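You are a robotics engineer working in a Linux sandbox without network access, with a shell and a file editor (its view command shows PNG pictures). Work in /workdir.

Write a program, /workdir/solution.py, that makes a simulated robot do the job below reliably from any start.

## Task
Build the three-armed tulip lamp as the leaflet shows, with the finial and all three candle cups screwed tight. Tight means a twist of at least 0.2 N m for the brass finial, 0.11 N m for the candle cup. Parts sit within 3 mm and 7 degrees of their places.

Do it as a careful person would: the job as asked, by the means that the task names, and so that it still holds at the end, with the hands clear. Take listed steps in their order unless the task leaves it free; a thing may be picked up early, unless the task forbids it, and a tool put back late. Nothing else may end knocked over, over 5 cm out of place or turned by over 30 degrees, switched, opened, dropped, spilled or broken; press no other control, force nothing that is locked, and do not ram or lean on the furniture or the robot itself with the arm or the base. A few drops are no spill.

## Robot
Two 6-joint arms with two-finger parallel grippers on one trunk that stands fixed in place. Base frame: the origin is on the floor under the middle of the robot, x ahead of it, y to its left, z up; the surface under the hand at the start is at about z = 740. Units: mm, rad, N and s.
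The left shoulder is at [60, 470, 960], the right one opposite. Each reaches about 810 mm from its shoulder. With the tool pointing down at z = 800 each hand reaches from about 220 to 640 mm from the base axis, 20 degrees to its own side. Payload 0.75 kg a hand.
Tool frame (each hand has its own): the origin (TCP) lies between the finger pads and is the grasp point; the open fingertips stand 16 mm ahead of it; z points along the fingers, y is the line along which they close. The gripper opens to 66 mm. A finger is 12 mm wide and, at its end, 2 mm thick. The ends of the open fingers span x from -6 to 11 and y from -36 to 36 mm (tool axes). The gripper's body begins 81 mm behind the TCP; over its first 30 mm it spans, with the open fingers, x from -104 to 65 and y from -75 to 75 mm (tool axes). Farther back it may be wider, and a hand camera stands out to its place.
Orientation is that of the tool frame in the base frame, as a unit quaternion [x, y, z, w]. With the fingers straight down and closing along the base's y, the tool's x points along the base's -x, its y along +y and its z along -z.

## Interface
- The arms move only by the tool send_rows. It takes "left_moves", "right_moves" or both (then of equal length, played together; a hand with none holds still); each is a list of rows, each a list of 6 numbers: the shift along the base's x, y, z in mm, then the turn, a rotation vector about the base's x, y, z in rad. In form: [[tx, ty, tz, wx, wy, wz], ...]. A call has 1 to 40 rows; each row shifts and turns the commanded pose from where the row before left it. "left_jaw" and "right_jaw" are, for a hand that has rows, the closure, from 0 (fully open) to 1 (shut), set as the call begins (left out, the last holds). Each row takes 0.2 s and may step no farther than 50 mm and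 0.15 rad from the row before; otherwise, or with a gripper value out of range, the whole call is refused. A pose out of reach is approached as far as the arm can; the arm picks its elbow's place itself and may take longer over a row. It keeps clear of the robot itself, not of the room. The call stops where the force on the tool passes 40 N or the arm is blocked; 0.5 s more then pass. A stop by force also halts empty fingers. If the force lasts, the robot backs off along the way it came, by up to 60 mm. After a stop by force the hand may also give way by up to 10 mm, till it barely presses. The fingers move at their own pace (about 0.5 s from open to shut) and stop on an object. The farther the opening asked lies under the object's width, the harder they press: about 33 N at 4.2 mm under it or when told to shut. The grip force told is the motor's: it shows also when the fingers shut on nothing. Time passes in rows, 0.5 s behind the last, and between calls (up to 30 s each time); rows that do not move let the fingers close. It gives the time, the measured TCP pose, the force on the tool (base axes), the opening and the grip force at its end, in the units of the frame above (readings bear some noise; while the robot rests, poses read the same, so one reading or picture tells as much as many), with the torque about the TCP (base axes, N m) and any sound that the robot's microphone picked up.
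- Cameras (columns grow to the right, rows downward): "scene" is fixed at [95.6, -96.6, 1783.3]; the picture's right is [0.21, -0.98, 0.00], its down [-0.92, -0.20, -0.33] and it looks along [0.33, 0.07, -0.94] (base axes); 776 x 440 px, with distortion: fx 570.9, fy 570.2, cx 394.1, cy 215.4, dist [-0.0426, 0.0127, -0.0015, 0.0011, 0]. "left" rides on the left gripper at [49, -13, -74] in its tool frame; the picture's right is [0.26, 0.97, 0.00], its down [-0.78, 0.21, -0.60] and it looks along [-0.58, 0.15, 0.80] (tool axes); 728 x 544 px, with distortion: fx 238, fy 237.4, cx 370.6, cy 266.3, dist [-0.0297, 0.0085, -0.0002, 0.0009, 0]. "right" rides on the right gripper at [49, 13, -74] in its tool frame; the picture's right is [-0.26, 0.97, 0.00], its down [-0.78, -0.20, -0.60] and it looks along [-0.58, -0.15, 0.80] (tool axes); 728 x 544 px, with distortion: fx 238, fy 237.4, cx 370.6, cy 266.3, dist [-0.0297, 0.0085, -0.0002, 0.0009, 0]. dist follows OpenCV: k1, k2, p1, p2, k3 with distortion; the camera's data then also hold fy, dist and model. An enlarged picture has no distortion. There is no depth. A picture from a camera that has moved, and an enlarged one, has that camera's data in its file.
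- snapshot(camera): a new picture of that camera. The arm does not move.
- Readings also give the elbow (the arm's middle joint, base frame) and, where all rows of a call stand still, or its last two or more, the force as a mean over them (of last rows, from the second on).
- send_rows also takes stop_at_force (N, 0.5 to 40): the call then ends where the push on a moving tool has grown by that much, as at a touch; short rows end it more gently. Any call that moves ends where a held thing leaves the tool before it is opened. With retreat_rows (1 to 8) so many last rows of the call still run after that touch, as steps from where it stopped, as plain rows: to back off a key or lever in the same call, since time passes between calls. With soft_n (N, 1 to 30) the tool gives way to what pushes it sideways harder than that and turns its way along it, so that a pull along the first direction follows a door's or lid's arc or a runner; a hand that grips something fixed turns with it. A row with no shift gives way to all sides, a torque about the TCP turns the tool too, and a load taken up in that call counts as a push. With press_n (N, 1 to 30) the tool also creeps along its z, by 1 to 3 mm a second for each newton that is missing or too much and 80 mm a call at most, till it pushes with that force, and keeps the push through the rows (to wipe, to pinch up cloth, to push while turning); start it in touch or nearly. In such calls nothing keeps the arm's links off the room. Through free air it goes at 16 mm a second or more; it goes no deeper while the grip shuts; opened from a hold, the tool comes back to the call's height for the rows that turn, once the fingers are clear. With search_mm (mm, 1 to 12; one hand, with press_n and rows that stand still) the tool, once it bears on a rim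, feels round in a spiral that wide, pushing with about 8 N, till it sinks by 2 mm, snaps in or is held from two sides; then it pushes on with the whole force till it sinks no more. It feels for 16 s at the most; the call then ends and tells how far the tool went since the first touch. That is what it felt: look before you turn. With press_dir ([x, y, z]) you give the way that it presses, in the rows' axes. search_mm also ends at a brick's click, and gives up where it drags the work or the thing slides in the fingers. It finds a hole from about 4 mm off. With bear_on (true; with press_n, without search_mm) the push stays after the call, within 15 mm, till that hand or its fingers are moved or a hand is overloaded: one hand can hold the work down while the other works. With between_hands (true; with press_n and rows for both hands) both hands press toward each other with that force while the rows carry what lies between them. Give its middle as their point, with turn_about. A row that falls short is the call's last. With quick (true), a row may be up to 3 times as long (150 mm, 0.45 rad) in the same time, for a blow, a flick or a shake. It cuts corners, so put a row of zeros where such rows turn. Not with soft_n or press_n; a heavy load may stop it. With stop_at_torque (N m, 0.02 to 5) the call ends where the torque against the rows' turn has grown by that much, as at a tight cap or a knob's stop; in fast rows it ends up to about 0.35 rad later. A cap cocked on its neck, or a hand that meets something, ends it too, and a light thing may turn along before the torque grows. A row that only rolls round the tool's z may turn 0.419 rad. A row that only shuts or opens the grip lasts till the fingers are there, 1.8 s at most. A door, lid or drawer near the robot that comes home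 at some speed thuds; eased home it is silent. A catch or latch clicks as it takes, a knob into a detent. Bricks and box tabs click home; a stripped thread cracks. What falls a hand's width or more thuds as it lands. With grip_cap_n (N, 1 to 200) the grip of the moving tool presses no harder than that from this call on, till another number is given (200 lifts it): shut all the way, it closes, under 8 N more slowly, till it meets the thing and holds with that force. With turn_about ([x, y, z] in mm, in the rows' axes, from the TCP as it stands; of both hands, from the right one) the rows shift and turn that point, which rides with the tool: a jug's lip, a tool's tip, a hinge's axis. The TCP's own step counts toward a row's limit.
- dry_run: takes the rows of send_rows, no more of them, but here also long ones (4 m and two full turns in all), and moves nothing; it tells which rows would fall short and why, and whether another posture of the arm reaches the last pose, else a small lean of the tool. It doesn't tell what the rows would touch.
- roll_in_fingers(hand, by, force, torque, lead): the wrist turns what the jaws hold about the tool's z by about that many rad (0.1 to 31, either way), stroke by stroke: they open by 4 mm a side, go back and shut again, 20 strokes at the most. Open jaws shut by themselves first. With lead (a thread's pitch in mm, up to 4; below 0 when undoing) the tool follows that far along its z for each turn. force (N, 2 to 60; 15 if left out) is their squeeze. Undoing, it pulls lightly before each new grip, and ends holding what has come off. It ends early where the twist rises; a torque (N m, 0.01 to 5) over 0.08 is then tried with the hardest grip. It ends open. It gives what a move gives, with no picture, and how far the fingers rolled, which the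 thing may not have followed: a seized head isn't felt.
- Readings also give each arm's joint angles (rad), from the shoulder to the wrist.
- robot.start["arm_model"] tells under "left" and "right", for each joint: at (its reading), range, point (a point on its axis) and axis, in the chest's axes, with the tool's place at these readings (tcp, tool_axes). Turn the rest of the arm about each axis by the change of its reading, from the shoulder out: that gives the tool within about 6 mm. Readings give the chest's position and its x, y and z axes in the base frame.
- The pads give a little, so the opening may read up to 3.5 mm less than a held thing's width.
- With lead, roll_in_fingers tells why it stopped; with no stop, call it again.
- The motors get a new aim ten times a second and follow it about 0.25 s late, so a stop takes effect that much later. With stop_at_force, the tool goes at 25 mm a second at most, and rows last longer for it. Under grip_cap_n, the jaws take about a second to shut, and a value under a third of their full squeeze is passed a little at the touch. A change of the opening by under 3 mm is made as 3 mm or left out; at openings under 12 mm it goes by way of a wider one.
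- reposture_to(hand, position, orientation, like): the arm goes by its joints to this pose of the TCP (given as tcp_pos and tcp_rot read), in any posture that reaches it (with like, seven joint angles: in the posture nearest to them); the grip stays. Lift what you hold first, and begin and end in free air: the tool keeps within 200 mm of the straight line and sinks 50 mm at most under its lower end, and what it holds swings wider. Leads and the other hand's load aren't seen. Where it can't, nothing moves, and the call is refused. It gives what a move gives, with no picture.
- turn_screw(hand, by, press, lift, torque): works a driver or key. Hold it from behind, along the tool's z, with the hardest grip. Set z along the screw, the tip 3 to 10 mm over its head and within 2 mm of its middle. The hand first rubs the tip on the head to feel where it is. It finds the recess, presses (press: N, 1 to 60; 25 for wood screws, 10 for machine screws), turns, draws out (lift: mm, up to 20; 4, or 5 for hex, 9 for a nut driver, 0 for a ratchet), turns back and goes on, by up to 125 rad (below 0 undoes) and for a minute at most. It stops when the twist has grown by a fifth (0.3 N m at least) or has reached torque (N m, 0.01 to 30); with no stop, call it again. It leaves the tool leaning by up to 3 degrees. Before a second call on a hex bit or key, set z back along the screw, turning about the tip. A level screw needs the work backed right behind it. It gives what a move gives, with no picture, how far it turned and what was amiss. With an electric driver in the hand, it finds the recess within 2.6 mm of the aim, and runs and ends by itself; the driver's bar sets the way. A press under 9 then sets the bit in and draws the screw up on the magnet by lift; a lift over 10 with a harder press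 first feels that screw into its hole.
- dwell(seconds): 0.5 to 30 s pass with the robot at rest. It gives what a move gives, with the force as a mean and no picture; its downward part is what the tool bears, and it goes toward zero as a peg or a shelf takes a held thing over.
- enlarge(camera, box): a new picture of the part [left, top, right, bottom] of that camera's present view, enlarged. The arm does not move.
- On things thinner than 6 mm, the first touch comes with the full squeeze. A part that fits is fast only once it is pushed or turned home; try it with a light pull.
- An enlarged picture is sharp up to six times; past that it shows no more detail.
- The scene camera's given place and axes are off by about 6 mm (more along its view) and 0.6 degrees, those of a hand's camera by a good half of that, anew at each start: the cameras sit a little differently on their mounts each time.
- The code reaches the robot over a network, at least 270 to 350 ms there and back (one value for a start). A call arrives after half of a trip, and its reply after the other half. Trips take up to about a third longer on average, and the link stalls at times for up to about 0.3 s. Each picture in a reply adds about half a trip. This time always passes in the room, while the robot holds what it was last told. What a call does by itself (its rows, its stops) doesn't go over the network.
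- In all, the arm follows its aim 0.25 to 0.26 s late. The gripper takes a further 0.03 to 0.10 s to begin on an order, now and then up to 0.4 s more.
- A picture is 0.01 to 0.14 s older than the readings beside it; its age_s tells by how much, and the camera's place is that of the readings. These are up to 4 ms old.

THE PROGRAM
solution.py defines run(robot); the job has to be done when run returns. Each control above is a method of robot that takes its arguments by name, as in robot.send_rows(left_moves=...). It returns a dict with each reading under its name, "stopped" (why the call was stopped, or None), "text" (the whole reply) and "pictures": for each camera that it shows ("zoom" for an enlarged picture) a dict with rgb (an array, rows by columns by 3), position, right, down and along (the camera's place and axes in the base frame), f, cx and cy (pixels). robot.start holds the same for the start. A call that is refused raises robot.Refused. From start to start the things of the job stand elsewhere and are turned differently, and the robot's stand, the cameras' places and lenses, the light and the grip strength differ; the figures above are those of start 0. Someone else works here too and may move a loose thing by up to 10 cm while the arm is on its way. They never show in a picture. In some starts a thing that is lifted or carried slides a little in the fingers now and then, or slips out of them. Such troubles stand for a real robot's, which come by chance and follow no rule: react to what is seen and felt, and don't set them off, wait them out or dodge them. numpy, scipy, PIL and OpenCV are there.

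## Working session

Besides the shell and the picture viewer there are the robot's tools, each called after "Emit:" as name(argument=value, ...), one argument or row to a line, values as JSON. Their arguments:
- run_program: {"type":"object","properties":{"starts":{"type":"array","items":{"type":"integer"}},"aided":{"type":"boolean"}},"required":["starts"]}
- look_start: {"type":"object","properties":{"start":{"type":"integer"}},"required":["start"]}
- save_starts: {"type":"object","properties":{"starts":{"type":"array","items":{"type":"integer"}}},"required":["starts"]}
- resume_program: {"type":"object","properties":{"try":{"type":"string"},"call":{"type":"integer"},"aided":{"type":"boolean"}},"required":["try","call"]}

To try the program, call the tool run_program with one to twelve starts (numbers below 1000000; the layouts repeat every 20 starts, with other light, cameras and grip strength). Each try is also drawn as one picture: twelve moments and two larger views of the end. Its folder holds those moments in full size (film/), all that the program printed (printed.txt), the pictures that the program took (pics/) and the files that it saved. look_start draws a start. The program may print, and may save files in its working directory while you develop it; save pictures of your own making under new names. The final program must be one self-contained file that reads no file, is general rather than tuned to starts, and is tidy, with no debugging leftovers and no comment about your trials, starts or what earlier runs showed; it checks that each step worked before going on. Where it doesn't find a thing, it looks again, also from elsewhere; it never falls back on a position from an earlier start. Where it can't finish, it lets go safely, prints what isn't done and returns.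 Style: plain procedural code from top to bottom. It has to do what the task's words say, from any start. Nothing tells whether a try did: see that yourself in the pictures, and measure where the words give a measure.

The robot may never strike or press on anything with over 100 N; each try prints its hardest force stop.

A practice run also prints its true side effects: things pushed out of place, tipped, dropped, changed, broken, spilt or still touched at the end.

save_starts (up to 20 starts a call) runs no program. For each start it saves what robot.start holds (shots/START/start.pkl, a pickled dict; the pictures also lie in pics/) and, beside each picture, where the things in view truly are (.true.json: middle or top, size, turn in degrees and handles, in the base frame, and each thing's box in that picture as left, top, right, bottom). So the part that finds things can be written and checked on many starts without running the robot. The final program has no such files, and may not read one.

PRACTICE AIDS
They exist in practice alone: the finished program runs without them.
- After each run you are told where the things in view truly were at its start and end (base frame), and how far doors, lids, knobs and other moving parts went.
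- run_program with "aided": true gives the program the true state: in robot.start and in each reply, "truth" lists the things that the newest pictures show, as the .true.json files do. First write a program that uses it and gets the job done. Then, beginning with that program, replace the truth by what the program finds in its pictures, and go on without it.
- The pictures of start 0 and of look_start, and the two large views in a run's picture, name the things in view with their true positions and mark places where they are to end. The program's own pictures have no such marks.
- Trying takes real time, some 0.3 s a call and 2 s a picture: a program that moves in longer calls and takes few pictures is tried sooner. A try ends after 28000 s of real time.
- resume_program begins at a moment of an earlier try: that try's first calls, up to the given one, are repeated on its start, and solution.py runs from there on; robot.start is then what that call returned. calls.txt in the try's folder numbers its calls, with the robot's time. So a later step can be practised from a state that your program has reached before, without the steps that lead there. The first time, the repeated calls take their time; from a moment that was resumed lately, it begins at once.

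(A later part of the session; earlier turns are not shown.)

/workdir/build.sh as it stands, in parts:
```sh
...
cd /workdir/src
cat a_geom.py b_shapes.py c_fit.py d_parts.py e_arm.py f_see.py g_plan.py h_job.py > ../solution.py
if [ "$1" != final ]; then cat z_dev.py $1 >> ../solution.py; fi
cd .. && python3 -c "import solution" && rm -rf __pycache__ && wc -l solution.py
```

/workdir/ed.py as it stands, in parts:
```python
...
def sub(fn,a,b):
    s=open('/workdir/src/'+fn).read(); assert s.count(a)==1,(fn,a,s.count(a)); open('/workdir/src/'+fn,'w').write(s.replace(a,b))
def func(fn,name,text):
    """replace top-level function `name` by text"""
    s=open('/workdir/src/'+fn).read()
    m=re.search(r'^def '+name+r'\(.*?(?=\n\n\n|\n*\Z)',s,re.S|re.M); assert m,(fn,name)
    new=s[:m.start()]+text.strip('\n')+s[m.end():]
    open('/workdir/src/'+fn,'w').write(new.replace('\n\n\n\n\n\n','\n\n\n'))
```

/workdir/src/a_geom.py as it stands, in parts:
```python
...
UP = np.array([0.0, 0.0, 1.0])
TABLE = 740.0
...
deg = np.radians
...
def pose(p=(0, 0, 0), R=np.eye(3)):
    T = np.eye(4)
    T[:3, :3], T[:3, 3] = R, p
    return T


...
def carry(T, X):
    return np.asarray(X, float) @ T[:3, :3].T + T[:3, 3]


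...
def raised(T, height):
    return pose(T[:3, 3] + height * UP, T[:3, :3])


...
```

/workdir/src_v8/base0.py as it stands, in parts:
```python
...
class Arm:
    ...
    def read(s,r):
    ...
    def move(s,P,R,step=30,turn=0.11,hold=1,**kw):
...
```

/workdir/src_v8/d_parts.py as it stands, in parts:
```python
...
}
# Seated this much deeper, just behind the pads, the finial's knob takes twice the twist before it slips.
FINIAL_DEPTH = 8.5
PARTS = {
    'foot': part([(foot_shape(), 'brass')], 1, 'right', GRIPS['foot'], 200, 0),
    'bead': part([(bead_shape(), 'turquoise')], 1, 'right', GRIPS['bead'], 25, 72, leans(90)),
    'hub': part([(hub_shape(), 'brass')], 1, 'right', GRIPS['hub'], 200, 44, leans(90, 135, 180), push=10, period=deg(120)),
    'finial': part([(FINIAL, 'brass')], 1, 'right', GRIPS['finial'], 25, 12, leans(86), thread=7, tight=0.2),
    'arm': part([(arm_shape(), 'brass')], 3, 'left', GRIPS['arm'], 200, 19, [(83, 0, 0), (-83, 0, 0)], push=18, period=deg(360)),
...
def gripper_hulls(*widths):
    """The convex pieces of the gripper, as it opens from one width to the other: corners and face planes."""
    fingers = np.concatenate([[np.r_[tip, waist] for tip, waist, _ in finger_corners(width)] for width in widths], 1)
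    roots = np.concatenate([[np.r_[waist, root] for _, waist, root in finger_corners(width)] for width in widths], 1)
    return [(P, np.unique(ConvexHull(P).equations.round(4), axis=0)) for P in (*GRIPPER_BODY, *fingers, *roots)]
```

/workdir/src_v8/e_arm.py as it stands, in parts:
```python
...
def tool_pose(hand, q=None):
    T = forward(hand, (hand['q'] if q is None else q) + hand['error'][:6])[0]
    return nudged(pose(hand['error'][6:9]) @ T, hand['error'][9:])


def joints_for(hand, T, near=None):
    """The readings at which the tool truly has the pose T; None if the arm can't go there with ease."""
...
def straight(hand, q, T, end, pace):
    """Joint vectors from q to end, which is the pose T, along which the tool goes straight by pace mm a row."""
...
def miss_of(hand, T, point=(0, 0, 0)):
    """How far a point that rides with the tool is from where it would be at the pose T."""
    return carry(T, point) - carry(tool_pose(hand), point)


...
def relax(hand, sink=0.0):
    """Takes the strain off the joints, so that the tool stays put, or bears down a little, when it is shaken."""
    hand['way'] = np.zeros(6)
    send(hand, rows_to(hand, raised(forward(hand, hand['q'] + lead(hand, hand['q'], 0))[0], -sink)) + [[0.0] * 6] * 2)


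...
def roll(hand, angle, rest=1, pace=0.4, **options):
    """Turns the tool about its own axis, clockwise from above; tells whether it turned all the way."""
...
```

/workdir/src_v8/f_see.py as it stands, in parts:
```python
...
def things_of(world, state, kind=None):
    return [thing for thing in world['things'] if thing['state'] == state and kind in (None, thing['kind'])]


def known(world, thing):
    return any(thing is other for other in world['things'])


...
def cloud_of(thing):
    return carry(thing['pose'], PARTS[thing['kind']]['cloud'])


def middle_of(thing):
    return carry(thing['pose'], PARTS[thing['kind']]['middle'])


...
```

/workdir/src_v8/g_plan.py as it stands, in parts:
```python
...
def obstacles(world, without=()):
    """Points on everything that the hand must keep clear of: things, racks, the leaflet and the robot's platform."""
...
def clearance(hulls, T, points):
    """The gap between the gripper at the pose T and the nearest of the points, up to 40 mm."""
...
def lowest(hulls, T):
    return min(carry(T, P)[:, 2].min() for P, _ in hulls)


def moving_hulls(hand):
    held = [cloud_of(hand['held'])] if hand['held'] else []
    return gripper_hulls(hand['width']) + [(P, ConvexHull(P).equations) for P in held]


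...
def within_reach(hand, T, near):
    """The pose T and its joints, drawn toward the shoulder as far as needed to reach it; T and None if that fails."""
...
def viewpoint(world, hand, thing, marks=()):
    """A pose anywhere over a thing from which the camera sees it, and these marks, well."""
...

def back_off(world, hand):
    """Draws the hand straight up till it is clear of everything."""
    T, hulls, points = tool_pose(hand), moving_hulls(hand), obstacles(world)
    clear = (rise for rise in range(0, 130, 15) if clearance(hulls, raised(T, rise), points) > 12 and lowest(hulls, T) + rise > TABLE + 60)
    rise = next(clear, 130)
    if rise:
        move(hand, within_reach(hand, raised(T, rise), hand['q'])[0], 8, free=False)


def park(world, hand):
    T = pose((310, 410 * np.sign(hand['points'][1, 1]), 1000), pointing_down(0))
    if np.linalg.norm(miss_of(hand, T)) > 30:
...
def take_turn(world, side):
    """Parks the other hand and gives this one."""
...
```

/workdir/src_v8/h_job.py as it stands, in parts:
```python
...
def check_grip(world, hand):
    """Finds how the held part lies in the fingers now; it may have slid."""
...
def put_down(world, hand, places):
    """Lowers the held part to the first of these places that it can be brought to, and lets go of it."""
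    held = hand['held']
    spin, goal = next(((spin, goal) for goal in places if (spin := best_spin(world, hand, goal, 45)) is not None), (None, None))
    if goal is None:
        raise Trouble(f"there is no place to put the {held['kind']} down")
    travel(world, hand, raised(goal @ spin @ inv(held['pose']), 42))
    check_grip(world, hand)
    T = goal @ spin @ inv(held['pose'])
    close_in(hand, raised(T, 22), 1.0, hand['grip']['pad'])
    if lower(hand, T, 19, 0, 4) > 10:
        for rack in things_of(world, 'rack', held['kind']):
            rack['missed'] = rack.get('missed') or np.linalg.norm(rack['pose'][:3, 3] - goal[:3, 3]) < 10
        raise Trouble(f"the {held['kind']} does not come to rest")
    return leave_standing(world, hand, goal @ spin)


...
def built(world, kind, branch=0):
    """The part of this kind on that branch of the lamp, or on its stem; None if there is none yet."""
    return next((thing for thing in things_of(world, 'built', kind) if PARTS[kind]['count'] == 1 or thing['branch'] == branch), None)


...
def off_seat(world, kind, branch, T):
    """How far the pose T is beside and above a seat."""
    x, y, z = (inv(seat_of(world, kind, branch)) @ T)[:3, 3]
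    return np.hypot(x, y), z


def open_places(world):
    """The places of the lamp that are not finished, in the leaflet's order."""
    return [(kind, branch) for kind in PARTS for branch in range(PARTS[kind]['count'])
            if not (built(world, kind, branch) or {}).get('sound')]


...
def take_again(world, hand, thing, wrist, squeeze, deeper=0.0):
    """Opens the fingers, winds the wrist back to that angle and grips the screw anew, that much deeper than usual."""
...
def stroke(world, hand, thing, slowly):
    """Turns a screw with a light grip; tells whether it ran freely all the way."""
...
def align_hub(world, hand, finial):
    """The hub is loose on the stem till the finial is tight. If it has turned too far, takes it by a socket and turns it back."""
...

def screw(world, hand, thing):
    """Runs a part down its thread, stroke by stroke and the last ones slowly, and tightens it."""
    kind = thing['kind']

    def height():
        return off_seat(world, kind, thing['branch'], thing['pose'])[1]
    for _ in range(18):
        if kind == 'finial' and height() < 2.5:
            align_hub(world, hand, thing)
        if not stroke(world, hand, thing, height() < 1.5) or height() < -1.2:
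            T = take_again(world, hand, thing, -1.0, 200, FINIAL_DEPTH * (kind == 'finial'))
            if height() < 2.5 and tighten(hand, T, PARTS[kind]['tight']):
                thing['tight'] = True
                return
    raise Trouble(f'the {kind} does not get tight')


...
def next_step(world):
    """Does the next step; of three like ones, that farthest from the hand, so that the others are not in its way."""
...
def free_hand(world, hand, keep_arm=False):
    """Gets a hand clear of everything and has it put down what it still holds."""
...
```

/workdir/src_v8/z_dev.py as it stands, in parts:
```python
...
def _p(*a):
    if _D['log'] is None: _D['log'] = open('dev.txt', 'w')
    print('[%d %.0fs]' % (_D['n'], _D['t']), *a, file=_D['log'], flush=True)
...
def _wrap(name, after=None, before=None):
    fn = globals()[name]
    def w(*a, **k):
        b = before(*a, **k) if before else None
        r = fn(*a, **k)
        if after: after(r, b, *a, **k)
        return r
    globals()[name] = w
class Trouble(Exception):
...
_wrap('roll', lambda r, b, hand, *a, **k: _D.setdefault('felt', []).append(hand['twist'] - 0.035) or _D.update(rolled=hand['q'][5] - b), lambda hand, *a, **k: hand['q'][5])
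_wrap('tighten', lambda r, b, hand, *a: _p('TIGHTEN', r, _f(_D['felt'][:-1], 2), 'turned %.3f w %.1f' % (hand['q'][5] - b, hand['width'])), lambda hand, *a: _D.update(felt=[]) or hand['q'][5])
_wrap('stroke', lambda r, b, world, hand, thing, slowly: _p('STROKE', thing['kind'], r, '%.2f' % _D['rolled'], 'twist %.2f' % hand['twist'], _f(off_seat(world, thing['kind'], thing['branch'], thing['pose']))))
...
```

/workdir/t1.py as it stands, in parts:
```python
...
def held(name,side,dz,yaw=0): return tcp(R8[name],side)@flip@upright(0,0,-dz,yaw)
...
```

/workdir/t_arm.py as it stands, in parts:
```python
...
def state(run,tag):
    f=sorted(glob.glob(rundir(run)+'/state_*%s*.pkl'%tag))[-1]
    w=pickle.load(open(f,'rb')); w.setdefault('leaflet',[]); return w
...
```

```bash
cd /workdir && cat > e_tmp.py <<'EOF'
from ed import *
func('g_plan.py', 'travel', '''
def sidestep(world, hand, T):
    """The pose T or, if something overhangs the hand there, the nearest one level with it from which the way up is clear."""
    points, hulls = obstacles(world), moving_hulls(hand)

    def gap(start, shift):
        return min(clearance(hulls, pose(t * shift) @ start, points) for t in np.linspace(0, 1, 14))
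    if clearance(hulls, T, points) > 3 >= gap(T, 130 * UP):
        for distance, angle in product((15, 30, 50, 80), deg(np.arange(0, 360, 30))):
            shift = distance * np.array([np.cos(angle), np.sin(angle), 0])
            at = pose(shift) @ T
            if gap(T, shift) > 3 and gap(at, 130 * UP) > 9 and joints_for(hand, at) is not None and (at[0, 3] > 270 or permitted(hand, at)):
                return at
    return T


def route(world, hand, T):
    """A path of joint vectors that takes the tool to the pose T: up, across and down, as low as is clear of everything; or None."""
    start, end = tool_pose(hand), joints_for(hand, T)
    if end is None:
        raise Trouble(f"the {hand['side']} hand can't reach {T[:3, 3].round()}")
    points, hulls = obstacles(world), moving_hulls(hand)
    wanted = min(14, clearance(hulls, start, points) - 1, clearance(hulls, T, points) - 1)
    level = max(start[2, 3], T[2, 3])
    if np.linalg.norm(T[:3, 3] - start[:3, 3]) > 90:
        level = max(level, *(TABLE + 115 + at[2, 3] - lowest(hulls, at) for at in (start, T)))
    best, pace = (-np.inf, None), 18.0 if hand['held'] else 25.0
    for z in np.arange(level, max(level + 1, 1130), 18):
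        up, over = within_reach(hand, raised(start, z - start[2, 3]), hand['q']), within_reach(hand, raised(T, z - T[2, 3]), end)
        if up[1] is None or over[1] is None:
            continue
        path = [hand['q']]
        for at, q in (up, over, (T, end)):
            if abs(q - path[-1]).max() > 0.003:
                path += straight(hand, path[-1], at, q, pace)
        gap = min(clearance(hulls, tool_pose(hand, q), points) for q in path + [(a + b) / 2 for a, b in zip(path, path[1:])])
        best = max(best, (gap, path[1:] or [end]), key=lambda option: option[0])
        if gap >= wanted:
            break
    return best[1] if best[0] >= min(wanted, 3) else None


def travel(world, hand, T):
    """Takes the tool to the pose T; out from under and in under whatever overhangs it at either end, it goes sideways."""
    path = route(world, hand, T)
    if path:
        return follow(hand, path)
    move(hand, sidestep(world, hand, tool_pose(hand)), 8)
    path = route(world, hand, sidestep(world, hand, T))
    if not path:
        raise Trouble(f"the {hand['side']} hand finds no clear way to {T[:3, 3].round()}")
    follow(hand, path)
    move(hand, T, 8)
''')
func('g_plan.py', 'back_off', '''
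def back_off(world, hand):
    """Draws the hand up till it is clear of everything."""
    T, hulls, points = sidestep(world, hand, tool_pose(hand)), moving_hulls(hand), obstacles(world)
    if np.linalg.norm(miss_of(hand, T)) > 1:
        move(hand, T, 8, free=False)
    clear = (rise for rise in range(0, 130, 15) if clearance(hulls, raised(T, rise), points) > 12 and lowest(hulls, T) + rise > TABLE + 60)
    rise = next(clear, 130)
    if rise:
        move(hand, within_reach(hand, raised(T, rise), hand['q'])[0], 8, free=False)
''')
sub('h_job.py', '''    if lower(hand, T, 19, 0, 4) > 10:
        for rack in things_of(world, 'rack', held['kind']):
            rack['missed'] = rack.get('missed') or np.linalg.norm(rack['pose'][:3, 3] - goal[:3, 3]) < 10
        raise Trouble(f"the {held['kind']} does not come to rest")
''', '''    slots = [rack for rack in things_of(world, 'rack', held['kind']) if np.linalg.norm(rack['pose'][:3, 3] - goal[:3, 3]) < 10]
    if lower(hand, T, 19, 0, 4) > 10 and (slots or not held.get('missed')):
        (slots + [held])[0]['missed'] = True
        raise Trouble(f"the {held['kind']} does not come to rest")
''')
sub('h_job.py', '''    """Lowers the held part to the first of these places that it can be brought to, and lets go of it."""''',
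 '''    """Lowers the held part to the first of these places that it can be brought to, and lets go of it.
    One that meets the table too early a second time has slid in the fingers, and is let go where it rests."""''')
func('h_job.py', 'tighten', '''
def wring(hand, T, wanted):
    """Turns the gripped screw in small steps while bearing down on it, so that the lamp stays put, till it takes
    the wanted twist or the fingers have long been slipping. Gives the twist that it took, beyond the wrist's own friction."""
    move(hand, raised(T, -10), 5, free=False)
    felt = [0.0, 0.0]
    while len(felt) < 26 and np.mean(felt[-2:]) < wanted:
        roll(hand, 0.03 if felt[-1] < wanted else 0.005, 2)
        felt.append(hand['twist'] - 0.035)
    roll(hand, -felt[-1] / 10)
    relax(hand, 2)
    return max(np.mean(felt[-2:]), np.mean(sorted(felt)[-4:]))


def height_of(world, thing):
    return off_seat(world, thing['kind'], thing['branch'], thing['pose'])[1]


def tighten(world, hand, thing):
    """Tightens a screw with the hardest grip; tells whether it is down on its seat and took well more than the needed twist."""
    needed, twist = PARTS[thing['kind']]['tight'], 0.0
    wanted = 1.5 * needed + 0.03
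    for deeper in GRIP_DEPTHS[thing['kind']]:
        if twist < wanted:
            T = take_again(world, hand, thing, -1.0, 200, deeper)
            if height_of(world, thing) > 2.5:
                return False
            twist = max(twist, wring(hand, T, wanted))
    return twist > needed + 0.045
''')
func('h_job.py', 'screw', '''
def screw(world, hand, thing):
    """Runs a part down its thread, stroke by stroke and the last ones slowly, and tightens it."""
    for _ in range(18):
        if thing['kind'] == 'finial' and height_of(world, thing) < 2.5:
            align_hub(world, hand, thing)
        ran = stroke(world, hand, thing, height_of(world, thing) < 1.5)
        if (not ran or height_of(world, thing) < -1.2) and tighten(world, hand, thing):
            thing['tight'] = True
            return
    raise Trouble(f"the {thing['kind']} does not get tight")
''')
sub('d_parts.py', '''# Seated this much deeper, just behind the pads, the finial's knob takes twice the twist before it slips.
FINIAL_DEPTH = 8.5
''', '''# If the pads slip on the finial's knob, it is gripped again this much deeper, where their rear edges bite.
GRIP_DEPTHS = {'finial': (0, 5.5), 'cup': (0,)}
''')
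sub('z_dev.py', "_wrap('tighten',", "_wrap('wring',")
sub('z_dev.py', "_p('TIGHTEN', r,", "_p('TIGHTEN', '%.2f' % r,")
EOF
python3 e_tmp.py && ./build.sh && cat > ksim.py <<'EOF'
# kinematic simulation of the planner with perfect perception
import rp,sys,time,copy
from t_arm import *
class R:
    class Refused(Exception): pass
S=dict(world=None,gaps=[],log=[])
def follow(hand,path,free=True,rest=1):
    w=S['world']; who=sys._getframe(2).f_code.co_name if sys._getframe(1).f_code.co_name=='move' else sys._getframe(1).f_code.co_name
    near=S.get('target')
    pts=obstacles(w,[near] if near is not None and known(w,near) and who in('close_in','reach_for','draw_off','drag') else [])
    hulls=moving_hulls(hand)
    if who not in('lower',) and not (hand['held'] and who in('lift','close_in','slide_to') ):
        g=min(clearance(hulls,tool_pose(hand,q),pts) for q in path); S['gaps'].append((round(g,1),who))
    elif who=='lift':
        g=min(clearance(hulls,tool_pose(hand,q),pts[pts[:,2]>815]) for q in path); S['gaps'].append((round(g,1),who))
    hand['q']=path[-1]
def shut_on(hand,kind,grip,squeeze): hand['width']=grip['width']; hand['grip']=grip
def set_jaw(hand,width,squeeze=200):
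    if width or not hand['held']: hand['width']=width
def lower(hand,T,entry,end,push): rp.move(hand,raised(T,end),4); return end
def screw(world,hand,thing): thing['pose']=raised(thing['pose'],-PARTS[thing['kind']]['thread']); thing['tight']=True; S['target']=thing
def look_closer(world,thing):
    middle=middle_of(thing); hand=take_turn(world,min(world['hands'],key=lambda s:np.linalg.norm(middle-world['hands'][s]['points'][1])))
    rp.travel(world,hand,viewpoint(world,hand,thing)); return thing
def traced(name):
    fn=getattr(rp,name)
    def w(*a,**k):
        r=fn(*a,**k)
        if name!='sidestep' or r is not a[2]: S['log'].append(name+('' if r is not None else '-'))
        return r
    return w
_rf=rp.reach_for; _do=rp.draw_off
def reach_for(world,hand,thing,*a): S['target']=thing; return _rf(world,hand,thing,*a)
def draw_off(hand,thing): S['target']=thing; return _do(hand,thing)
nop=lambda *a,**k:None; yes=lambda *a,**k:True
def permitted(hand,T): return lowest(gripper_hulls(66),T)>840 or min(carry(T,P)[:,0].min() for P,_ in gripper_hulls(66) if carry(T,P)[:,2].min()<850)>178
rp.__dict__.update(follow=follow,shut_on=shut_on,set_jaw=set_jaw,lower=lower,screw=screw,look_closer=look_closer,relax=nop,check_grip=nop,look_round=nop,photograph=nop,
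   observe=yes,observe_moved=yes,permitted=permitted,look_at_lamp=lambda *a,**k:(True,True),find_all=nop,find_in_place=nop,visible=lambda *a,**k:1.0,reach_for=reach_for,draw_off=draw_off,print=lambda *a:S['log'].append('!'+str(a[0])[:44]))
for n in('sidestep','rearrange','drag','make_room'): setattr(rp,n,traced(n))
def attempt(w,kind):
    S.update(world=w,gaps=[],log=[],target=None); n=len(open_places(w))
    for h in w['hands'].values(): h['robot']=R
    for failures in range(4):
        try:
            if failures:
                h=w['hands'][w['turn']]; rp.free_hand(w,h,failures==1)
            rp.next_step(w)
            if len(open_places(w))<n: return True
        except Trouble as t: S['log'].append('!'+str(t)[:50])
    return False
BEFORE={'bead':'done_foot','hub':'done_bead','finial':'done_hub','pan':'done_arm','cup':'done_pan','shade':'done_candle'}
def trial(seed,near_lamp=True,kinds=('pan','cup','shade','pan','cup','bead','hub','finial')):
    rng=np.random.default_rng(seed); run=(36,int(rng.integers(40,50))) if rng.random()<0.5 else (40,int(rng.choice([50,51,52,53,54,55,56,57,59])))
    kind=kinds[seed%len(kinds)]; w=state(run,BEFORE[kind]); foot=built(w,'foot')['pose'][:2,3]
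    for _ in range(3000):
        t=rng.choice(things_of(w,'loose',kind)); a=rng.uniform(0,2*np.pi); d=rng.uniform(30,100); sh=np.array([d*np.cos(a),d*np.sin(a),0])
        new=dict(t,pose=pose(sh)@t['pose']); m=middle_of(new)
        gap=cKDTree(obstacles(w,[t])).query(cloud_of(new))[0].min()
        if gap>8 and m[0]>200 and np.linalg.norm(m[:2]-foot)>68+PARTS[kind]['radius']+5 and (np.linalg.norm(m[:2]-foot)<150 if near_lamp else gap<40 or m[0]>600 or m[0]<230 or m[1]<-580): break
    else: return None
    for o in things_of(w,'loose',kind): o['tries']=9
    t['pose']=new['pose']; t['tries']=-9; t0=time.time()
    ok=attempt(w,kind); g=min(S['gaps'],default=(99,''))
    return seed,run,kind,m[:2].round(),'foot %.0f gap %.0f'%(np.linalg.norm(m[:2]-foot),gap),ok,g,S['log'],round(time.time()-t0)
if __name__=='__main__':
    from multiprocessing import Pool
    cv2.setNumThreads(0)
    a,b,near=map(int,sys.argv[1:4])
    with Pool(os.cpu_count()) as p: res=[r for r in p.starmap(trial,[(s,near) for s in range(a,b)],1) if r]
    for r in res:
        if not r[5] or r[6][0]<2 or any(l[0]=='!' for l in r[7]): print(*r)
    import collections
    print(len(res),'ok',sum(r[5] for r in res),collections.Counter(r[2] for r in res),collections.Counter(l for r in res for l in set(r[7]) if l[0]!='!'))
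EOF
nproc; export OMP_NUM_THREADS=1 OPENBLAS_NUM_THREADS=1; time timeout 550 python3 ksim.py 0 40 1 2>&1 | cut -c1-300 | tail -40
```

```text
2372 solution.py
2
11 ok 11 Counter({'pan': 6, 'bead': 3, 'cup': 2}) Counter({'sidestep': 1})
real	5m38.342s
user	10m55.017s
sys	0m0.186s
```

```bash
cd /workdir && python3 - <<'EOF'
s=open('ksim.py').read()
a=s.index('    for _ in range(3000):'); b=s.index("    for o in things_of(w,'loose',kind): o['tries']=9")
s=s[:a]+'''    t=rng.choice(things_of(w,'loose',kind)); tree=cKDTree(obstacles(w,[t])); m0=middle_of(t)
    for _ in range(1500):
        a=rng.uniform(0,2*np.pi); u=np.array([np.cos(a),np.sin(a),0])
        sh=np.r_[foot-m0[:2],0]+u*(68+PARTS[kind]['radius']+rng.uniform(5,40)) if near_lamp else u*rng.uniform(30,100)
        new=dict(t,pose=pose(sh)@t['pose']); m=middle_of(new)
        if m[0]<200 or np.linalg.norm(sh)>220 or np.linalg.norm(m[:2]-foot)<68+PARTS[kind]['radius']+5: continue
        gap=tree.query(cloud_of(new)[::3])[0].min()
        if gap>8 and (near_lamp or gap<30 or m[0]>620 or m[0]<220 or m[1]<-590): break
    else: return None
'''+s[b:]
open('ksim.py','w').write(s)
EOF
export OMP_NUM_THREADS=1 OPENBLAS_NUM_THREADS=1; time timeout 570 python3 ksim.py 0 96 1 2>&1 | cut -c1-300 | tail -40
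```

```text
32 (36, 48) pan [370.  -9.] foot 108 gap 13 True (np.float64(1.5), 'close_in') ['sidestep'] 8
44 (36, 48) cup [ 247. -128.] foot 93 gap 10 True (np.float64(-0.5), 'close_in') ['sidestep', 'sidestep'] 23
74 (40, 53) shade [391. -61.] foot 129 gap 17 True (np.float64(-6.3), 'back_off') ['!the right hand finds no clear way to [ 363.  -21. '] 8
54 ok 54 Counter({'pan': 20, 'cup': 14, 'bead': 12, 'hub': 5, 'shade': 3}) Counter({'sidestep': 5})
real	1m55.465s
user	3m46.713s
sys	0m0.205s
```

```bash
cd /workdir && cat > e_tmp.py <<'EOF'
from ed import *
func('h_job.py', 'lift', '''
def lift(world, hand):
    """Draws the held part up off the table or out of its rack, but not against the lamp's arms."""
    T, hulls, points = tool_pose(hand), moving_hulls(hand), obstacles(world)
    for height in (10, 20, 32):
        if height > 10 and clearance(hulls, raised(T, height), points[points[:, 2] > TABLE + 88]) < 6:
            break
        move(hand, raised(T, height), 6, free=False)
        if -miss_of(hand, T)[2] < height - 16:
            move(hand, T, 6, free=False)
            raise Trouble(f"the {hand['held']['kind']} is stuck")
    check_grip(world, hand)
''')
EOF
python3 e_tmp.py; export OMP_NUM_THREADS=1 OPENBLAS_NUM_THREADS=1; cat > t_k.py <<'EOF'
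from ksim import *
f=rp.follow
def g(hand,path,*a):
    n=len(S['gaps']); fr=sys._getframe(1); who=[]
    while fr and len(who)<4: who.append(fr.f_code.co_name); fr=fr.f_back
    pts=obstacles(S['world'],[S['target']] if S['target'] is not None and known(S['world'],S['target']) else []); hulls=moving_hulls(hand)
    gs=[clearance(hulls,tool_pose(hand,q),pts) for q in path]
    hand['q']=path[-1]; T=tool_pose(hand); print('  ',who,T[:3,3].round(),T[:3,2].round(2),'%.1f'%min(gs), hand['width'])
rp.follow=g
for s in map(int,sys.argv[2:]): print(trial(s,int(sys.argv[1])))
EOF
python3 t_k.py 1 44 74 2>&1 | cut -c1-200 | grep -v "park" | head -60;  time timeout 450 python3 ksim.py 100 240 0 2>&1 | cut -c1-300 | tail -40
```

```text
   ['move', 'travel', 'reach_for', 'reach_for'] [ 309. -410. 1001.] [ 0.  0. -1.] 40.0 66
   ['travel', 'reach_for', 'reach_for', 'pick_up'] [ 269. -161.  828.] [-0.54  0.54 -0.64] 11.7 66
   ['move', 'travel', 'reach_for', 'reach_for'] [ 254. -135.  828.] [-0.54  0.54 -0.64] 13.9 66
   ['travel', 'reach_for', 'reach_for', 'pick_up'] [ 254. -135.  820.] [-0.54  0.54 -0.64] 10.5 40
   ['move', 'reach_for', 'reach_for', 'pick_up'] [ 254. -135.  796.] [-0.54  0.54 -0.64] 5.2 40
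   ['move', 'close_in', 'reach_for', 'reach_for'] [ 254. -135.  790.] [-0.54  0.54 -0.64] 1.4 40
   ['move', 'close_in', 'reach_for', 'reach_for'] [ 254. -135.  784.] [-0.54  0.54 -0.64] 0.4 40
   ['move', 'close_in', 'reach_for', 'reach_for'] [ 254. -135.  779.] [-0.54  0.54 -0.64] -0.5 40
   ['move', 'close_in', 'reach_for', 'reach_for'] [ 254. -135.  774.] [-0.54  0.54 -0.64] 1.2 40
   ['move', 'lift', 'fetch', 'mount'] [ 254. -135.  784.] [-0.54  0.54 -0.64] -0.0 28
   ['move', 'travel', 'insert', 'mount'] [ 254. -135.  784.] [-0.54  0.54 -0.64] 1.0 28
   ['move', 'back_off', 'free_hand', 'attempt'] [ 254. -135.  914.] [-0.54  0.54 -0.64] -16.0 28
   ['travel', 'put_down', 'free_hand', 'attempt'] [ 287. -252.  816.] [-0.55 -0.53 -0.64] 3.3 28
   ['move', 'close_in', 'put_down', 'free_hand'] [ 287. -252.  812.] [-0.55 -0.53 -0.64] 23.9 28
   ['move', 'close_in', 'put_down', 'free_hand'] [ 287. -252.  806.] [-0.55 -0.53 -0.64] 23.9 28
   ['move', 'close_in', 'put_down', 'free_hand'] [ 287. -252.  801.] [-0.55 -0.53 -0.64] 23.9 28
   ['move', 'close_in', 'put_down', 'free_hand'] [ 287. -252.  796.] [-0.55 -0.53 -0.64] 23.9 28
   ['move', 'lower', 'put_down', 'free_hand'] [ 287. -252.  774.] [-0.55 -0.53 -0.64] 20.1 28
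   ['move', 'draw_off', 'draw_off', 'leave_standing'] [ 287. -252.  820.] [-0.55 -0.53 -0.64] 22.0 40
   ['travel', 'leave_standing', 'put_down', 'free_hand'] [ 287. -252.  835.] [-0.55 -0.53 -0.64] 23.9 66
   ['travel', 'reach_for', 'reach_for', 'pick_up'] [ 280. -259.  816.] [ 0.  0. -1.] 23.8 66
   ['travel', 'reach_for', 'reach_for', 'pick_up'] [ 280. -259.  808.] [ 0. -0. -1.] 35.9 40
   ['move', 'reach_for', 'reach_for', 'pick_up'] [ 280. -259.  799.] [ 0.  0. -1.] 35.9 40
   ['move', 'close_in', 'reach_for', 'reach_for'] [ 280. -259.  793.] [ 0.  0. -1.] 33.1 40
   ['move', 'close_in', 'reach_for', 'reach_for'] [ 280. -259.  787.] [ 0.  0. -1.] 33.1 40
   ['move', 'close_in', 'reach_for', 'reach_for'] [ 280. -259.  782.] [ 0.  0. -1.] 33.1 40
   ['move', 'close_in', 'reach_for', 'reach_for'] [ 280. -259.  777.] [ 0.  0. -1.] 33.1 40
   ['move', 'lift', 'fetch', 'mount'] [ 280. -259.  787.] [ 0.  0. -1.] 33.1 28
   ['move', 'lift', 'fetch', 'mount'] [ 280. -259.  797.] [ 0.  0. -1.] 33.1 28
   ['move', 'lift', 'fetch', 'mount'] [ 280. -259.  809.] [ 0.  0. -1.] 35.9 28
   ['travel', 'insert', 'mount', 'next_step'] [360. -20. 939.] [-0.01 -0.   -1.  ] 21.7 28
   ['travel', 'insert', 'mount', 'next_step'] [360. -20. 941.] [-0.01 -0.   -1.  ] 23.3 28
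   ['move', 'close_in', 'insert', 'mount'] [360. -20. 936.] [-0.01 -0.   -1.  ] 20.9 28
   ['move', 'close_in', 'insert', 'mount'] [360. -20. 930.] [-0.01 -0.   -1.  ] 15.5 28
   ['move', 'close_in', 'insert', 'mount'] [360. -20. 925.] [-0.01 -0.   -1.  ] 10.5 28
   ['move', 'close_in', 'insert', 'mount'] [360. -20. 920.] [-0.01 -0.   -1.  ] 5.5 28
   ['move', 'lower', 'press_in', 'insert'] [360. -20. 911.] [-0.01 -0.   -1.  ] -3.0 28
   ['move', 'draw_off', 'draw_off', 'mount'] [360. -20. 939.] [-0.01 -0.   -1.  ] 17.0 40
   ['travel', 'inspect', 'mount', 'next_step'] [360. -20. 944.] [-0.01 -0.   -1.  ] 40.0 66
   ['travel', 'inspect', 'mount', 'next_step'] [360. -20. 949.] [-0.01 -0.   -1.  ] 40.0 66
(44, (36, 48), 'cup', array([ 247., -128.]), 'foot 93 gap 10', True, (99, ''), ['sidestep', '!the right hand finds no clear way to [351. -22. 93'], 25)
   ['travel', 'reach_for', 'reach_for', 'pick_up'] [390. -59. 879.] [-0.45  0.45 -0.77] 12.2 66
   ['travel', 'reach_for', 'reach_for', 'pick_up'] [390. -59. 871.] [-0.45  0.45 -0.77] 16.0 66.0
   ['move', 'close_in', 'reach_for', 'reach_for'] [390. -59. 865.] [-0.45  0.45 -0.77] 17.3 66.0
   ['move', 'close_in', 'reach_for', 'reach_for'] [390. -59. 860.] [-0.45  0.45 -0.77] 18.3 66.0
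   ['move', 'close_in', 'reach_for', 'reach_for'] [390. -59. 857.] [-0.45  0.45 -0.77] 19.8 66.0
   ['move', 'close_in', 'reach_for', 'reach_for'] [390. -59. 851.] [-0.45  0.45 -0.77] 20.6 66.0
   ['move', 'close_in', 'reach_for', 'reach_for'] [390. -59. 846.] [-0.45  0.45 -0.77] 20.5 66.0
   ['move', 'close_in', 'reach_for', 'reach_for'] [390. -59. 841.] [-0.45  0.45 -0.77] 16.6 66.0
   ['move', 'lift', 'fetch', 'mount'] [390. -59. 851.] [-0.45  0.45 -0.77] 13.4 57
   ['move', 'lift', 'fetch', 'mount'] [390. -59. 861.] [-0.45  0.45 -0.77] 8.7 57
   ['move', 'travel', 'insert', 'mount'] [420. -59. 861.] [-0.45  0.45 -0.77] 8.7 57
   ['travel', 'insert', 'mount', 'next_step'] [ 363.  -21. 1087.] [ 0.38  0.51 -0.77] 15.9 57
   ['move', 'travel', 'insert', 'mount'] [ 363.  -21. 1087.] [ 0.38  0.51 -0.77] 24.5 57
   ['travel', 'insert', 'mount', 'next_step'] [ 363.  -21. 1089.] [ 0.38  0.51 -0.77] 25.5 57
   ['move', 'close_in', 'insert', 'mount'] [ 363.  -21. 1084.] [ 0.38  0.51 -0.77] 21.0 57
   ['move', 'close_in', 'insert', 'mount'] [ 363.  -21. 1078.] [ 0.38  0.51 -0.77] 15.0 57
   ['move', 'close_in', 'insert', 'mount'] [ 363.  -21. 1073.] [ 0.38  0.51 -0.77] 10.0 57
   ['move', 'close_in', 'insert', 'mount'] [ 363.  -21. 1068.] [ 0.38  0.51 -0.77] 5.0 57
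   ['move', 'lower', 'press_in', 'insert'] [363. -21. 988.] [ 0.38  0.51 -0.77] -27.4 57
multiprocessing.pool.RemoteTraceback: 
"""
Traceback (most recent call last):
  File "/workdir/ksim.py", line 55, in trial
    t=rng.choice(things_of(w,'loose',kind)); tree=cKDTree(obstacles(w,[t])); m0=middle_of(t)
  File "numpy/random/_generator.pyx", line 869, in numpy.random._generator.Generator.choice
ValueError: a cannot be empty unless no samples are taken
"""

The above exception was the direct cause of the following exception:

Traceback (most recent call last):
  File "/workdir/ksim.py", line 72, in <module>
    with Pool(os.cpu_count()) as p: res=[r for r in p.starmap(trial,[(s,near) for s in range(a,b)],1) if r]
                                                    ~~~~~~~~~^^^^^^^^^^^^^^^^^^^^^^^^^^^^^^^^^^^^^^^^
ValueError: a cannot be empty unless no samples are taken
real	2m58.872s
user	5m53.138s
sys	0m0.189s
```

```bash
cd /workdir && ls && wc -l src/*.py && cat build.sh
```

```text
build.sh
ctx.sh
dev.py
e1.py
e2.py
e_tmp.py
ed.py
endview.py
ev.sh
ksim.py
lag.py
mkres.py
models.py
pics
reg.py
rp.py
runs
s2.py
sf.py
shadeview.py
shots
show_layouts.py
solution.py
src
src_v1
src_v2
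src_v3
src_v4
src_v5
src_v6
src_v7
src_v8
start0
t1.py
t10.py
t11.py
t12.py
t2.py
t20.py
t21.py
t22.py
t23.py
t24.py
t25.py
t26.py
t3.py
t4.py
t5.py
t6.py
t7.py
t8.py
t9.py
t_arm.py
t_arm2.py
t_arm3.py
t_c.py
t_conf.py
t_drag.py
t_hub.py
t_k.py
t_leaf.py
t_leaf2.py
t_leaf3.py
t_leaf4.py
t_prof.py
t_re.py
t_tq.py
t_w.py
t_w2.py
t_w3.py
t_w4.py
tools.py
tq.py
tt.py
v
wq.py
   108 src/a_geom.py
   162 src/b_shapes.py
   101 src/base0.py
   197 src/c_fit.py
   157 src/c_fit_old.py
   141 src/d_parts.py
   233 src/e_arm.py
    22 src/exp1.py
    14 src/exp2.py
    25 src/exp3.py
    23 src/exp4.py
    68 src/exp5.py
    58 src/exp6.py
    12 src/exp7.py
   351 src/f_see.py
   224 src/g_plan.py
   818 src/h_job.py
    21 src/logwrap.py
    10 src/resume_state.py
    47 src/x1.py
    52 src/x2.py
    22 src/x3.py
     2 src/x4.py
    49 src/x5.py
    21 src/x6.py
    22 src/x7.py
     5 src/x8.py
     7 src/x9.py
   140 src/z_dev.py
  3112 total
#!/bin/bash
# usage: build.sh [final]
cd /workdir/src
cat a_geom.py b_shapes.py c_fit.py d_parts.py e_arm.py f_see.py g_plan.py h_job.py > ../solution.py
if [ "$1" != final ]; then cat z_dev.py $1 >> ../solution.py; fi
cd .. && python3 -c "import solution" && rm -rf __pycache__ && wc -l solution.py
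```

```bash
cd /workdir && cat src/g_plan.py
```

```text
# ---------------------------------------------------------------- planning moves

def box_cloud(lo, hi, gap):
    axes = [np.linspace(a, b, int((b - a) / gap) + 2) for a, b in zip(lo, hi)]
    return np.stack(np.meshgrid(*axes), -1).reshape(-1, 3)


def obstacles(world, without=()):
    """Points on everything that the hand must keep clear of: things, racks, the leaflet and the robot's platform."""
    clouds = [cloud_of(thing) for thing in standing(world) if not any(thing['slot'] == other['slot'] for other in without)]
    clouds += [carry(T, box_cloud(P.min(0), P.max(0), 9)) for P, T in racks(world)]
    (_, y0, _), (x1, y1, z1) = PLATFORM
    clouds += [box_cloud((x1 - 90, y0, z1), (x1, y1, z1), 12), box_cloud((x1, y0, TABLE), (x1, y1, z1), 12)]
    return np.vstack(clouds + world['leaflet'])


def clearance(hulls, T, points):
    """The gap between the gripper at the pose T and the nearest of the points, up to 40 mm."""
    X, gap = carry(inv(T), points), 40.0
    X = X[np.linalg.norm(X, axis=1) < 260]
    for P, planes in hulls:
        near = X[((X > P.min(0) - gap) & (X < P.max(0) + gap)).all(1)]
        if len(near):
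            gap = min(gap, (near @ planes[:, :3].T + planes[:, 3]).max(1).min())
    return gap


def lowest(hulls, T):
    return min(carry(T, P)[:, 2].min() for P, _ in hulls)


def moving_hulls(hand):
    held = [cloud_of(hand['held'])] if hand['held'] else []
    return gripper_hulls(hand['width']) + [(P, ConvexHull(P).equations) for P in held]


def awkwardness(hand, T, rise, hulls, points, wrist=None, spare=1.0):
    """How unwelcome it is to bring the tool down by rise to the pose T; infinite if that can't be done.
    A plan keeps something to spare on every limit, which may be used up when it is carried out."""
    if T[2, 2] > -0.27 - 0.13 * spare or abs(T[2, 1]) > 0.55 - 0.15 * spare or np.linalg.norm(carry(T, (0, 0, -200)) - hand['points'][1]) > 625:
        return np.inf
    tips, body = lowest(hulls, T) - TABLE, lowest(hulls[:len(GRIPPER_BODY)], T) - TABLE
    if tips < -3 + 1.5 * spare or body < 4:
        return np.inf
    gap = min(body, *(clearance(hulls, raised(T, h), points) for h in np.linspace(0, rise, 4)))
    low = joints_for(hand, T) if gap > 2 * spare - 0.5 else None
    high = None if low is None else joints_for(hand, raised(T, rise), low)
    if high is None or max(abs(low[5]), abs(high[5])) > hand['limits'][5, 1] - 0.05 - 0.08 * spare:
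        return np.inf
    stretch = max(0.95 - min(low[2], high[2]), 0)
    strain = max(abs(low[5]) - 2.5, 8 * (abs(low[5]) - 2.76), 0) + max(low[4] - 2.0, 0) + max(0.7 - high[4], 0) + max(1.2 - tips, 0)
    return 40 / (gap + 2) + 20 * stretch ** 2 + 4 * strain + 0.5 * abs(low[3]) + (0.1 * abs(low[5]) if wrist is None else abs(low[5] - wrist))


def opening(grip):
    return min(66.0, grip['width'] + 12)


def spins(kind):
    """The turns about its axis that leave a part as it was."""
    return [upright(0, 0, 0, spin) for spin in np.arange(0, 2 * np.pi - 0.01, PARTS[kind]['period'] or deg(15))]


def gets_round(thing, grip, T):
    """Whether the open fingers pass a thing on their way down to the pose T."""
    hulls = gripper_hulls(opening(grip))
    return all(clearance(hulls, raised(T, height), cloud_of(thing)) > 1.5 for height in (8, 16, 24, 32))


def choose_grip(world, hand, thing, goal=None, rise=0.0):
    """The best way to hold a thing so that it can be picked up, and lowered by rise to the goal; None if there is none."""
    kind, points, best = thing['kind'], obstacles(world, [thing]), (np.inf, None)
    if abs(hand['width'] - opening(PARTS[kind]['grips'][0])) > 3:
        set_jaw(hand, opening(PARTS[kind]['grips'][0]))
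    for way in PARTS[kind]['grips']:
        if way['cost'] + 1.5 > best[0]:
            break
        if clearance(gripper_hulls(way['width'] + 3.5), way['pose'], PARTS[kind]['cloud']) < 0:
            continue
        hulls, poses = gripper_hulls(way['width'], opening(way)), [spin @ way['pose'] for spin in spins(kind)]
        costs = np.array([way['cost'] + awkwardness(hand, thing['pose'] @ G, 60, hulls, points) for G in poses])
        if goal is not None and costs.min() < best[0]:
            costs += min(awkwardness(hand, goal @ G, rise, hulls, points) for G in poses)
        for k in np.argsort(costs)[:6]:
            T = thing['pose'] @ poses[k]
            if costs[k] < best[0] and gets_round(thing, way, T) and permitted(hand, pose((-3, 0, 0)) @ T):
                best = costs[k], dict(way, pose=poses[k])
    return best[1]


def best_spin(world, hand, goal, rise, wrist=None):
    """The turn about its axis in which the held part is best lowered to the goal; None if it can't be."""
    points, hulls = obstacles(world), gripper_hulls(hand['grip']['width'], opening(hand['grip']))
    options = [(awkwardness(hand, goal @ spin @ inv(hand['held']['pose']), rise, hulls, points, wrist, spare=0), spin)
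               for spin in spins(hand['held']['kind'])]
    cost, spin = min(options, key=lambda option: option[0])
    return spin if np.isfinite(cost) else None


def within_reach(hand, T, near):
    """The pose T and its joints, drawn toward the shoulder as far as needed to reach it; T and None if that fails."""
    outward = unit((T[:3, 3] - hand['points'][1]) * (1, 1, 0))
    for shift, spin in product((0, -6, -15, 15, -30, 30, -50, 50, -80, -120), (0, 0.25, -0.25)):
        at = pose(shift * outward) @ T @ upright(0, 0, 0, spin)
        q = joints_for(hand, at, near)
        if q is not None:
            return at, q
    return T, None


def sidestep(world, hand, T):
    """The pose T or, if something overhangs the hand there, the nearest one level with it from which the way up is clear."""
    points, hulls = obstacles(world), moving_hulls(hand)

    def gap(start, shift):
        return min(clearance(hulls, pose(t * shift) @ start, points) for t in np.linspace(0, 1, 14))
    if clearance(hulls, T, points) > 3 >= gap(T, 130 * UP):
        for distance, angle in product((15, 30, 50, 80), deg(np.arange(0, 360, 30))):
            shift = distance * np.array([np.cos(angle), np.sin(angle), 0])
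            at = pose(shift) @ T
            if gap(T, shift) > 3 and gap(at, 130 * UP) > 9 and joints_for(hand, at) is not None and (at[0, 3] > 270 or permitted(hand, at)):
                return at
    return T


def route(world, hand, T):
    """A path of joint vectors that takes the tool to the pose T: up, across and down, as low as is clear of everything; or None."""
    start, end = tool_pose(hand), joints_for(hand, T)
    if end is None:
        raise Trouble(f"the {hand['side']} hand can't reach {T[:3, 3].round()}")
    points, hulls = obstacles(world), moving_hulls(hand)
    wanted = min(14, clearance(hulls, start, points) - 1, clearance(hulls, T, points) - 1)
    level = max(start[2, 3], T[2, 3])
    if np.linalg.norm(T[:3, 3] - start[:3, 3]) > 90:
        level = max(level, *(TABLE + 115 + at[2, 3] - lowest(hulls, at) for at in (start, T)))
    best, pace = (-np.inf, None), 18.0 if hand['held'] else 25.0
    for z in np.arange(level, max(level + 1, 1130), 18):
        up, over = within_reach(hand, raised(start, z - start[2, 3]), hand['q']), within_reach(hand, raised(T, z - T[2, 3]), end)
        if up[1] is None or over[1] is None:
            continue
        path = [hand['q']]
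        for at, q in (up, over, (T, end)):
            if abs(q - path[-1]).max() > 0.003:
                path += straight(hand, path[-1], at, q, pace)
        gap = min(clearance(hulls, tool_pose(hand, q), points) for q in path + [(a + b) / 2 for a, b in zip(path, path[1:])])
        best = max(best, (gap, path[1:] or [end]), key=lambda option: option[0])
        if gap >= wanted:
            break
    return best[1] if best[0] >= min(wanted, 3) else None


def travel(world, hand, T):
    """Takes the tool to the pose T; out from under and in under whatever overhangs it at either end, it goes sideways."""
    path = route(world, hand, T)
    if path:
        return follow(hand, path)
    move(hand, sidestep(world, hand, tool_pose(hand)), 8)
    path = route(world, hand, sidestep(world, hand, T))
    if not path:
        raise Trouble(f"the {hand['side']} hand finds no clear way to {T[:3, 3].round()}")
    follow(hand, path)
    move(hand, T, 8)


def vantage(world, hand, T, targets):
    """A pose near T, and no lower, from which the camera sees the targets well."""
    points, hulls = obstacles(world), moving_hulls(hand)
    ahead, aside = unit(-T[:3, 0] * (1, 1, 0)), unit(T[:3, 1] * (1, 1, 0))
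    options = []
    for rise in (0, 20, 45):
        for shift in (0 * ahead, 20 * ahead, 40 * ahead, 60 * ahead, 25 * aside, -25 * aside):
            at = pose(shift + rise * UP) @ T
            if clearance(hulls, at, points) > 5 and joints_for(hand, at) is not None:
                seen = np.mean([visible(world, hand, hand['lens'], thing, at) for thing in targets])
                options.append((seen - 0.004 * np.linalg.norm(shift) - 0.004 * rise, at))
    best = (at for _, at in sorted(options, key=lambda option: -option[0]) if at[0, 3] > 270 or permitted(hand, at))
    return next(best, within_reach(hand, T, None)[0])


def viewpoint(world, hand, thing, marks=()):
    """A pose anywhere over a thing from which the camera sees it, and these marks, well."""
    points, hulls = obstacles(world), moving_hulls(hand)
    top = np.r_[middle_of(thing)[:2], cloud_of(thing)[:, 2].max()]
    poses = [pose(top + rise * UP, pointing_down(yaw, tilt)) for rise in (45, 90, 150) for yaw in deg(np.arange(0, 360, 30)) for tilt in deg([0, 20])]
    options = sorted([(awkwardness(hand, T, 20, hulls, points) + 0.02 * (T[2, 3] - top[2]), T) for T in poses], key=lambda option: option[0])
    options = [(cost - 8 * np.mean([visible(world, hand, hand['lens'], other, T) for other in (thing, thing, *marks)]), T)
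               for cost, T in options[:10] if np.isfinite(cost)]
    for _, T in sorted(options, key=lambda option: option[0]):
        if T[0, 3] > 270 or permitted(hand, T):
            return T
    raise Trouble(f"the {hand['side']} hand can't get a look at the {thing['kind']}")


def back_off(world, hand):
    """Draws the hand up till it is clear of everything."""
    T, hulls, points = sidestep(world, hand, tool_pose(hand)), moving_hulls(hand), obstacles(world)
    if np.linalg.norm(miss_of(hand, T)) > 1:
        move(hand, T, 8, free=False)
    clear = (rise for rise in range(0, 130, 15) if clearance(hulls, raised(T, rise), points) > 12 and lowest(hulls, T) + rise > TABLE + 60)
    rise = next(clear, 130)
    if rise:
        move(hand, within_reach(hand, raised(T, rise), hand['q'])[0], 8, free=False)


def park(world, hand):
    T = pose((310, 410 * np.sign(hand['points'][1, 1]), 1000), pointing_down(0))
    if np.linalg.norm(miss_of(hand, T)) > 30:
        travel(world, hand, T)


def take_turn(world, side):
    """Parks the other hand and gives this one."""
    for hand in world['hands'].values():
        if hand['side'] != side:
            park(world, hand)
    world['turn'] = side
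    return world['hands'][side]


def sides_for(kind):
    """Both hands, first that on whose side the part belongs."""
    return ('left', 'right') if PARTS[kind]['side'] == 'left' else ('right', 'left')
```

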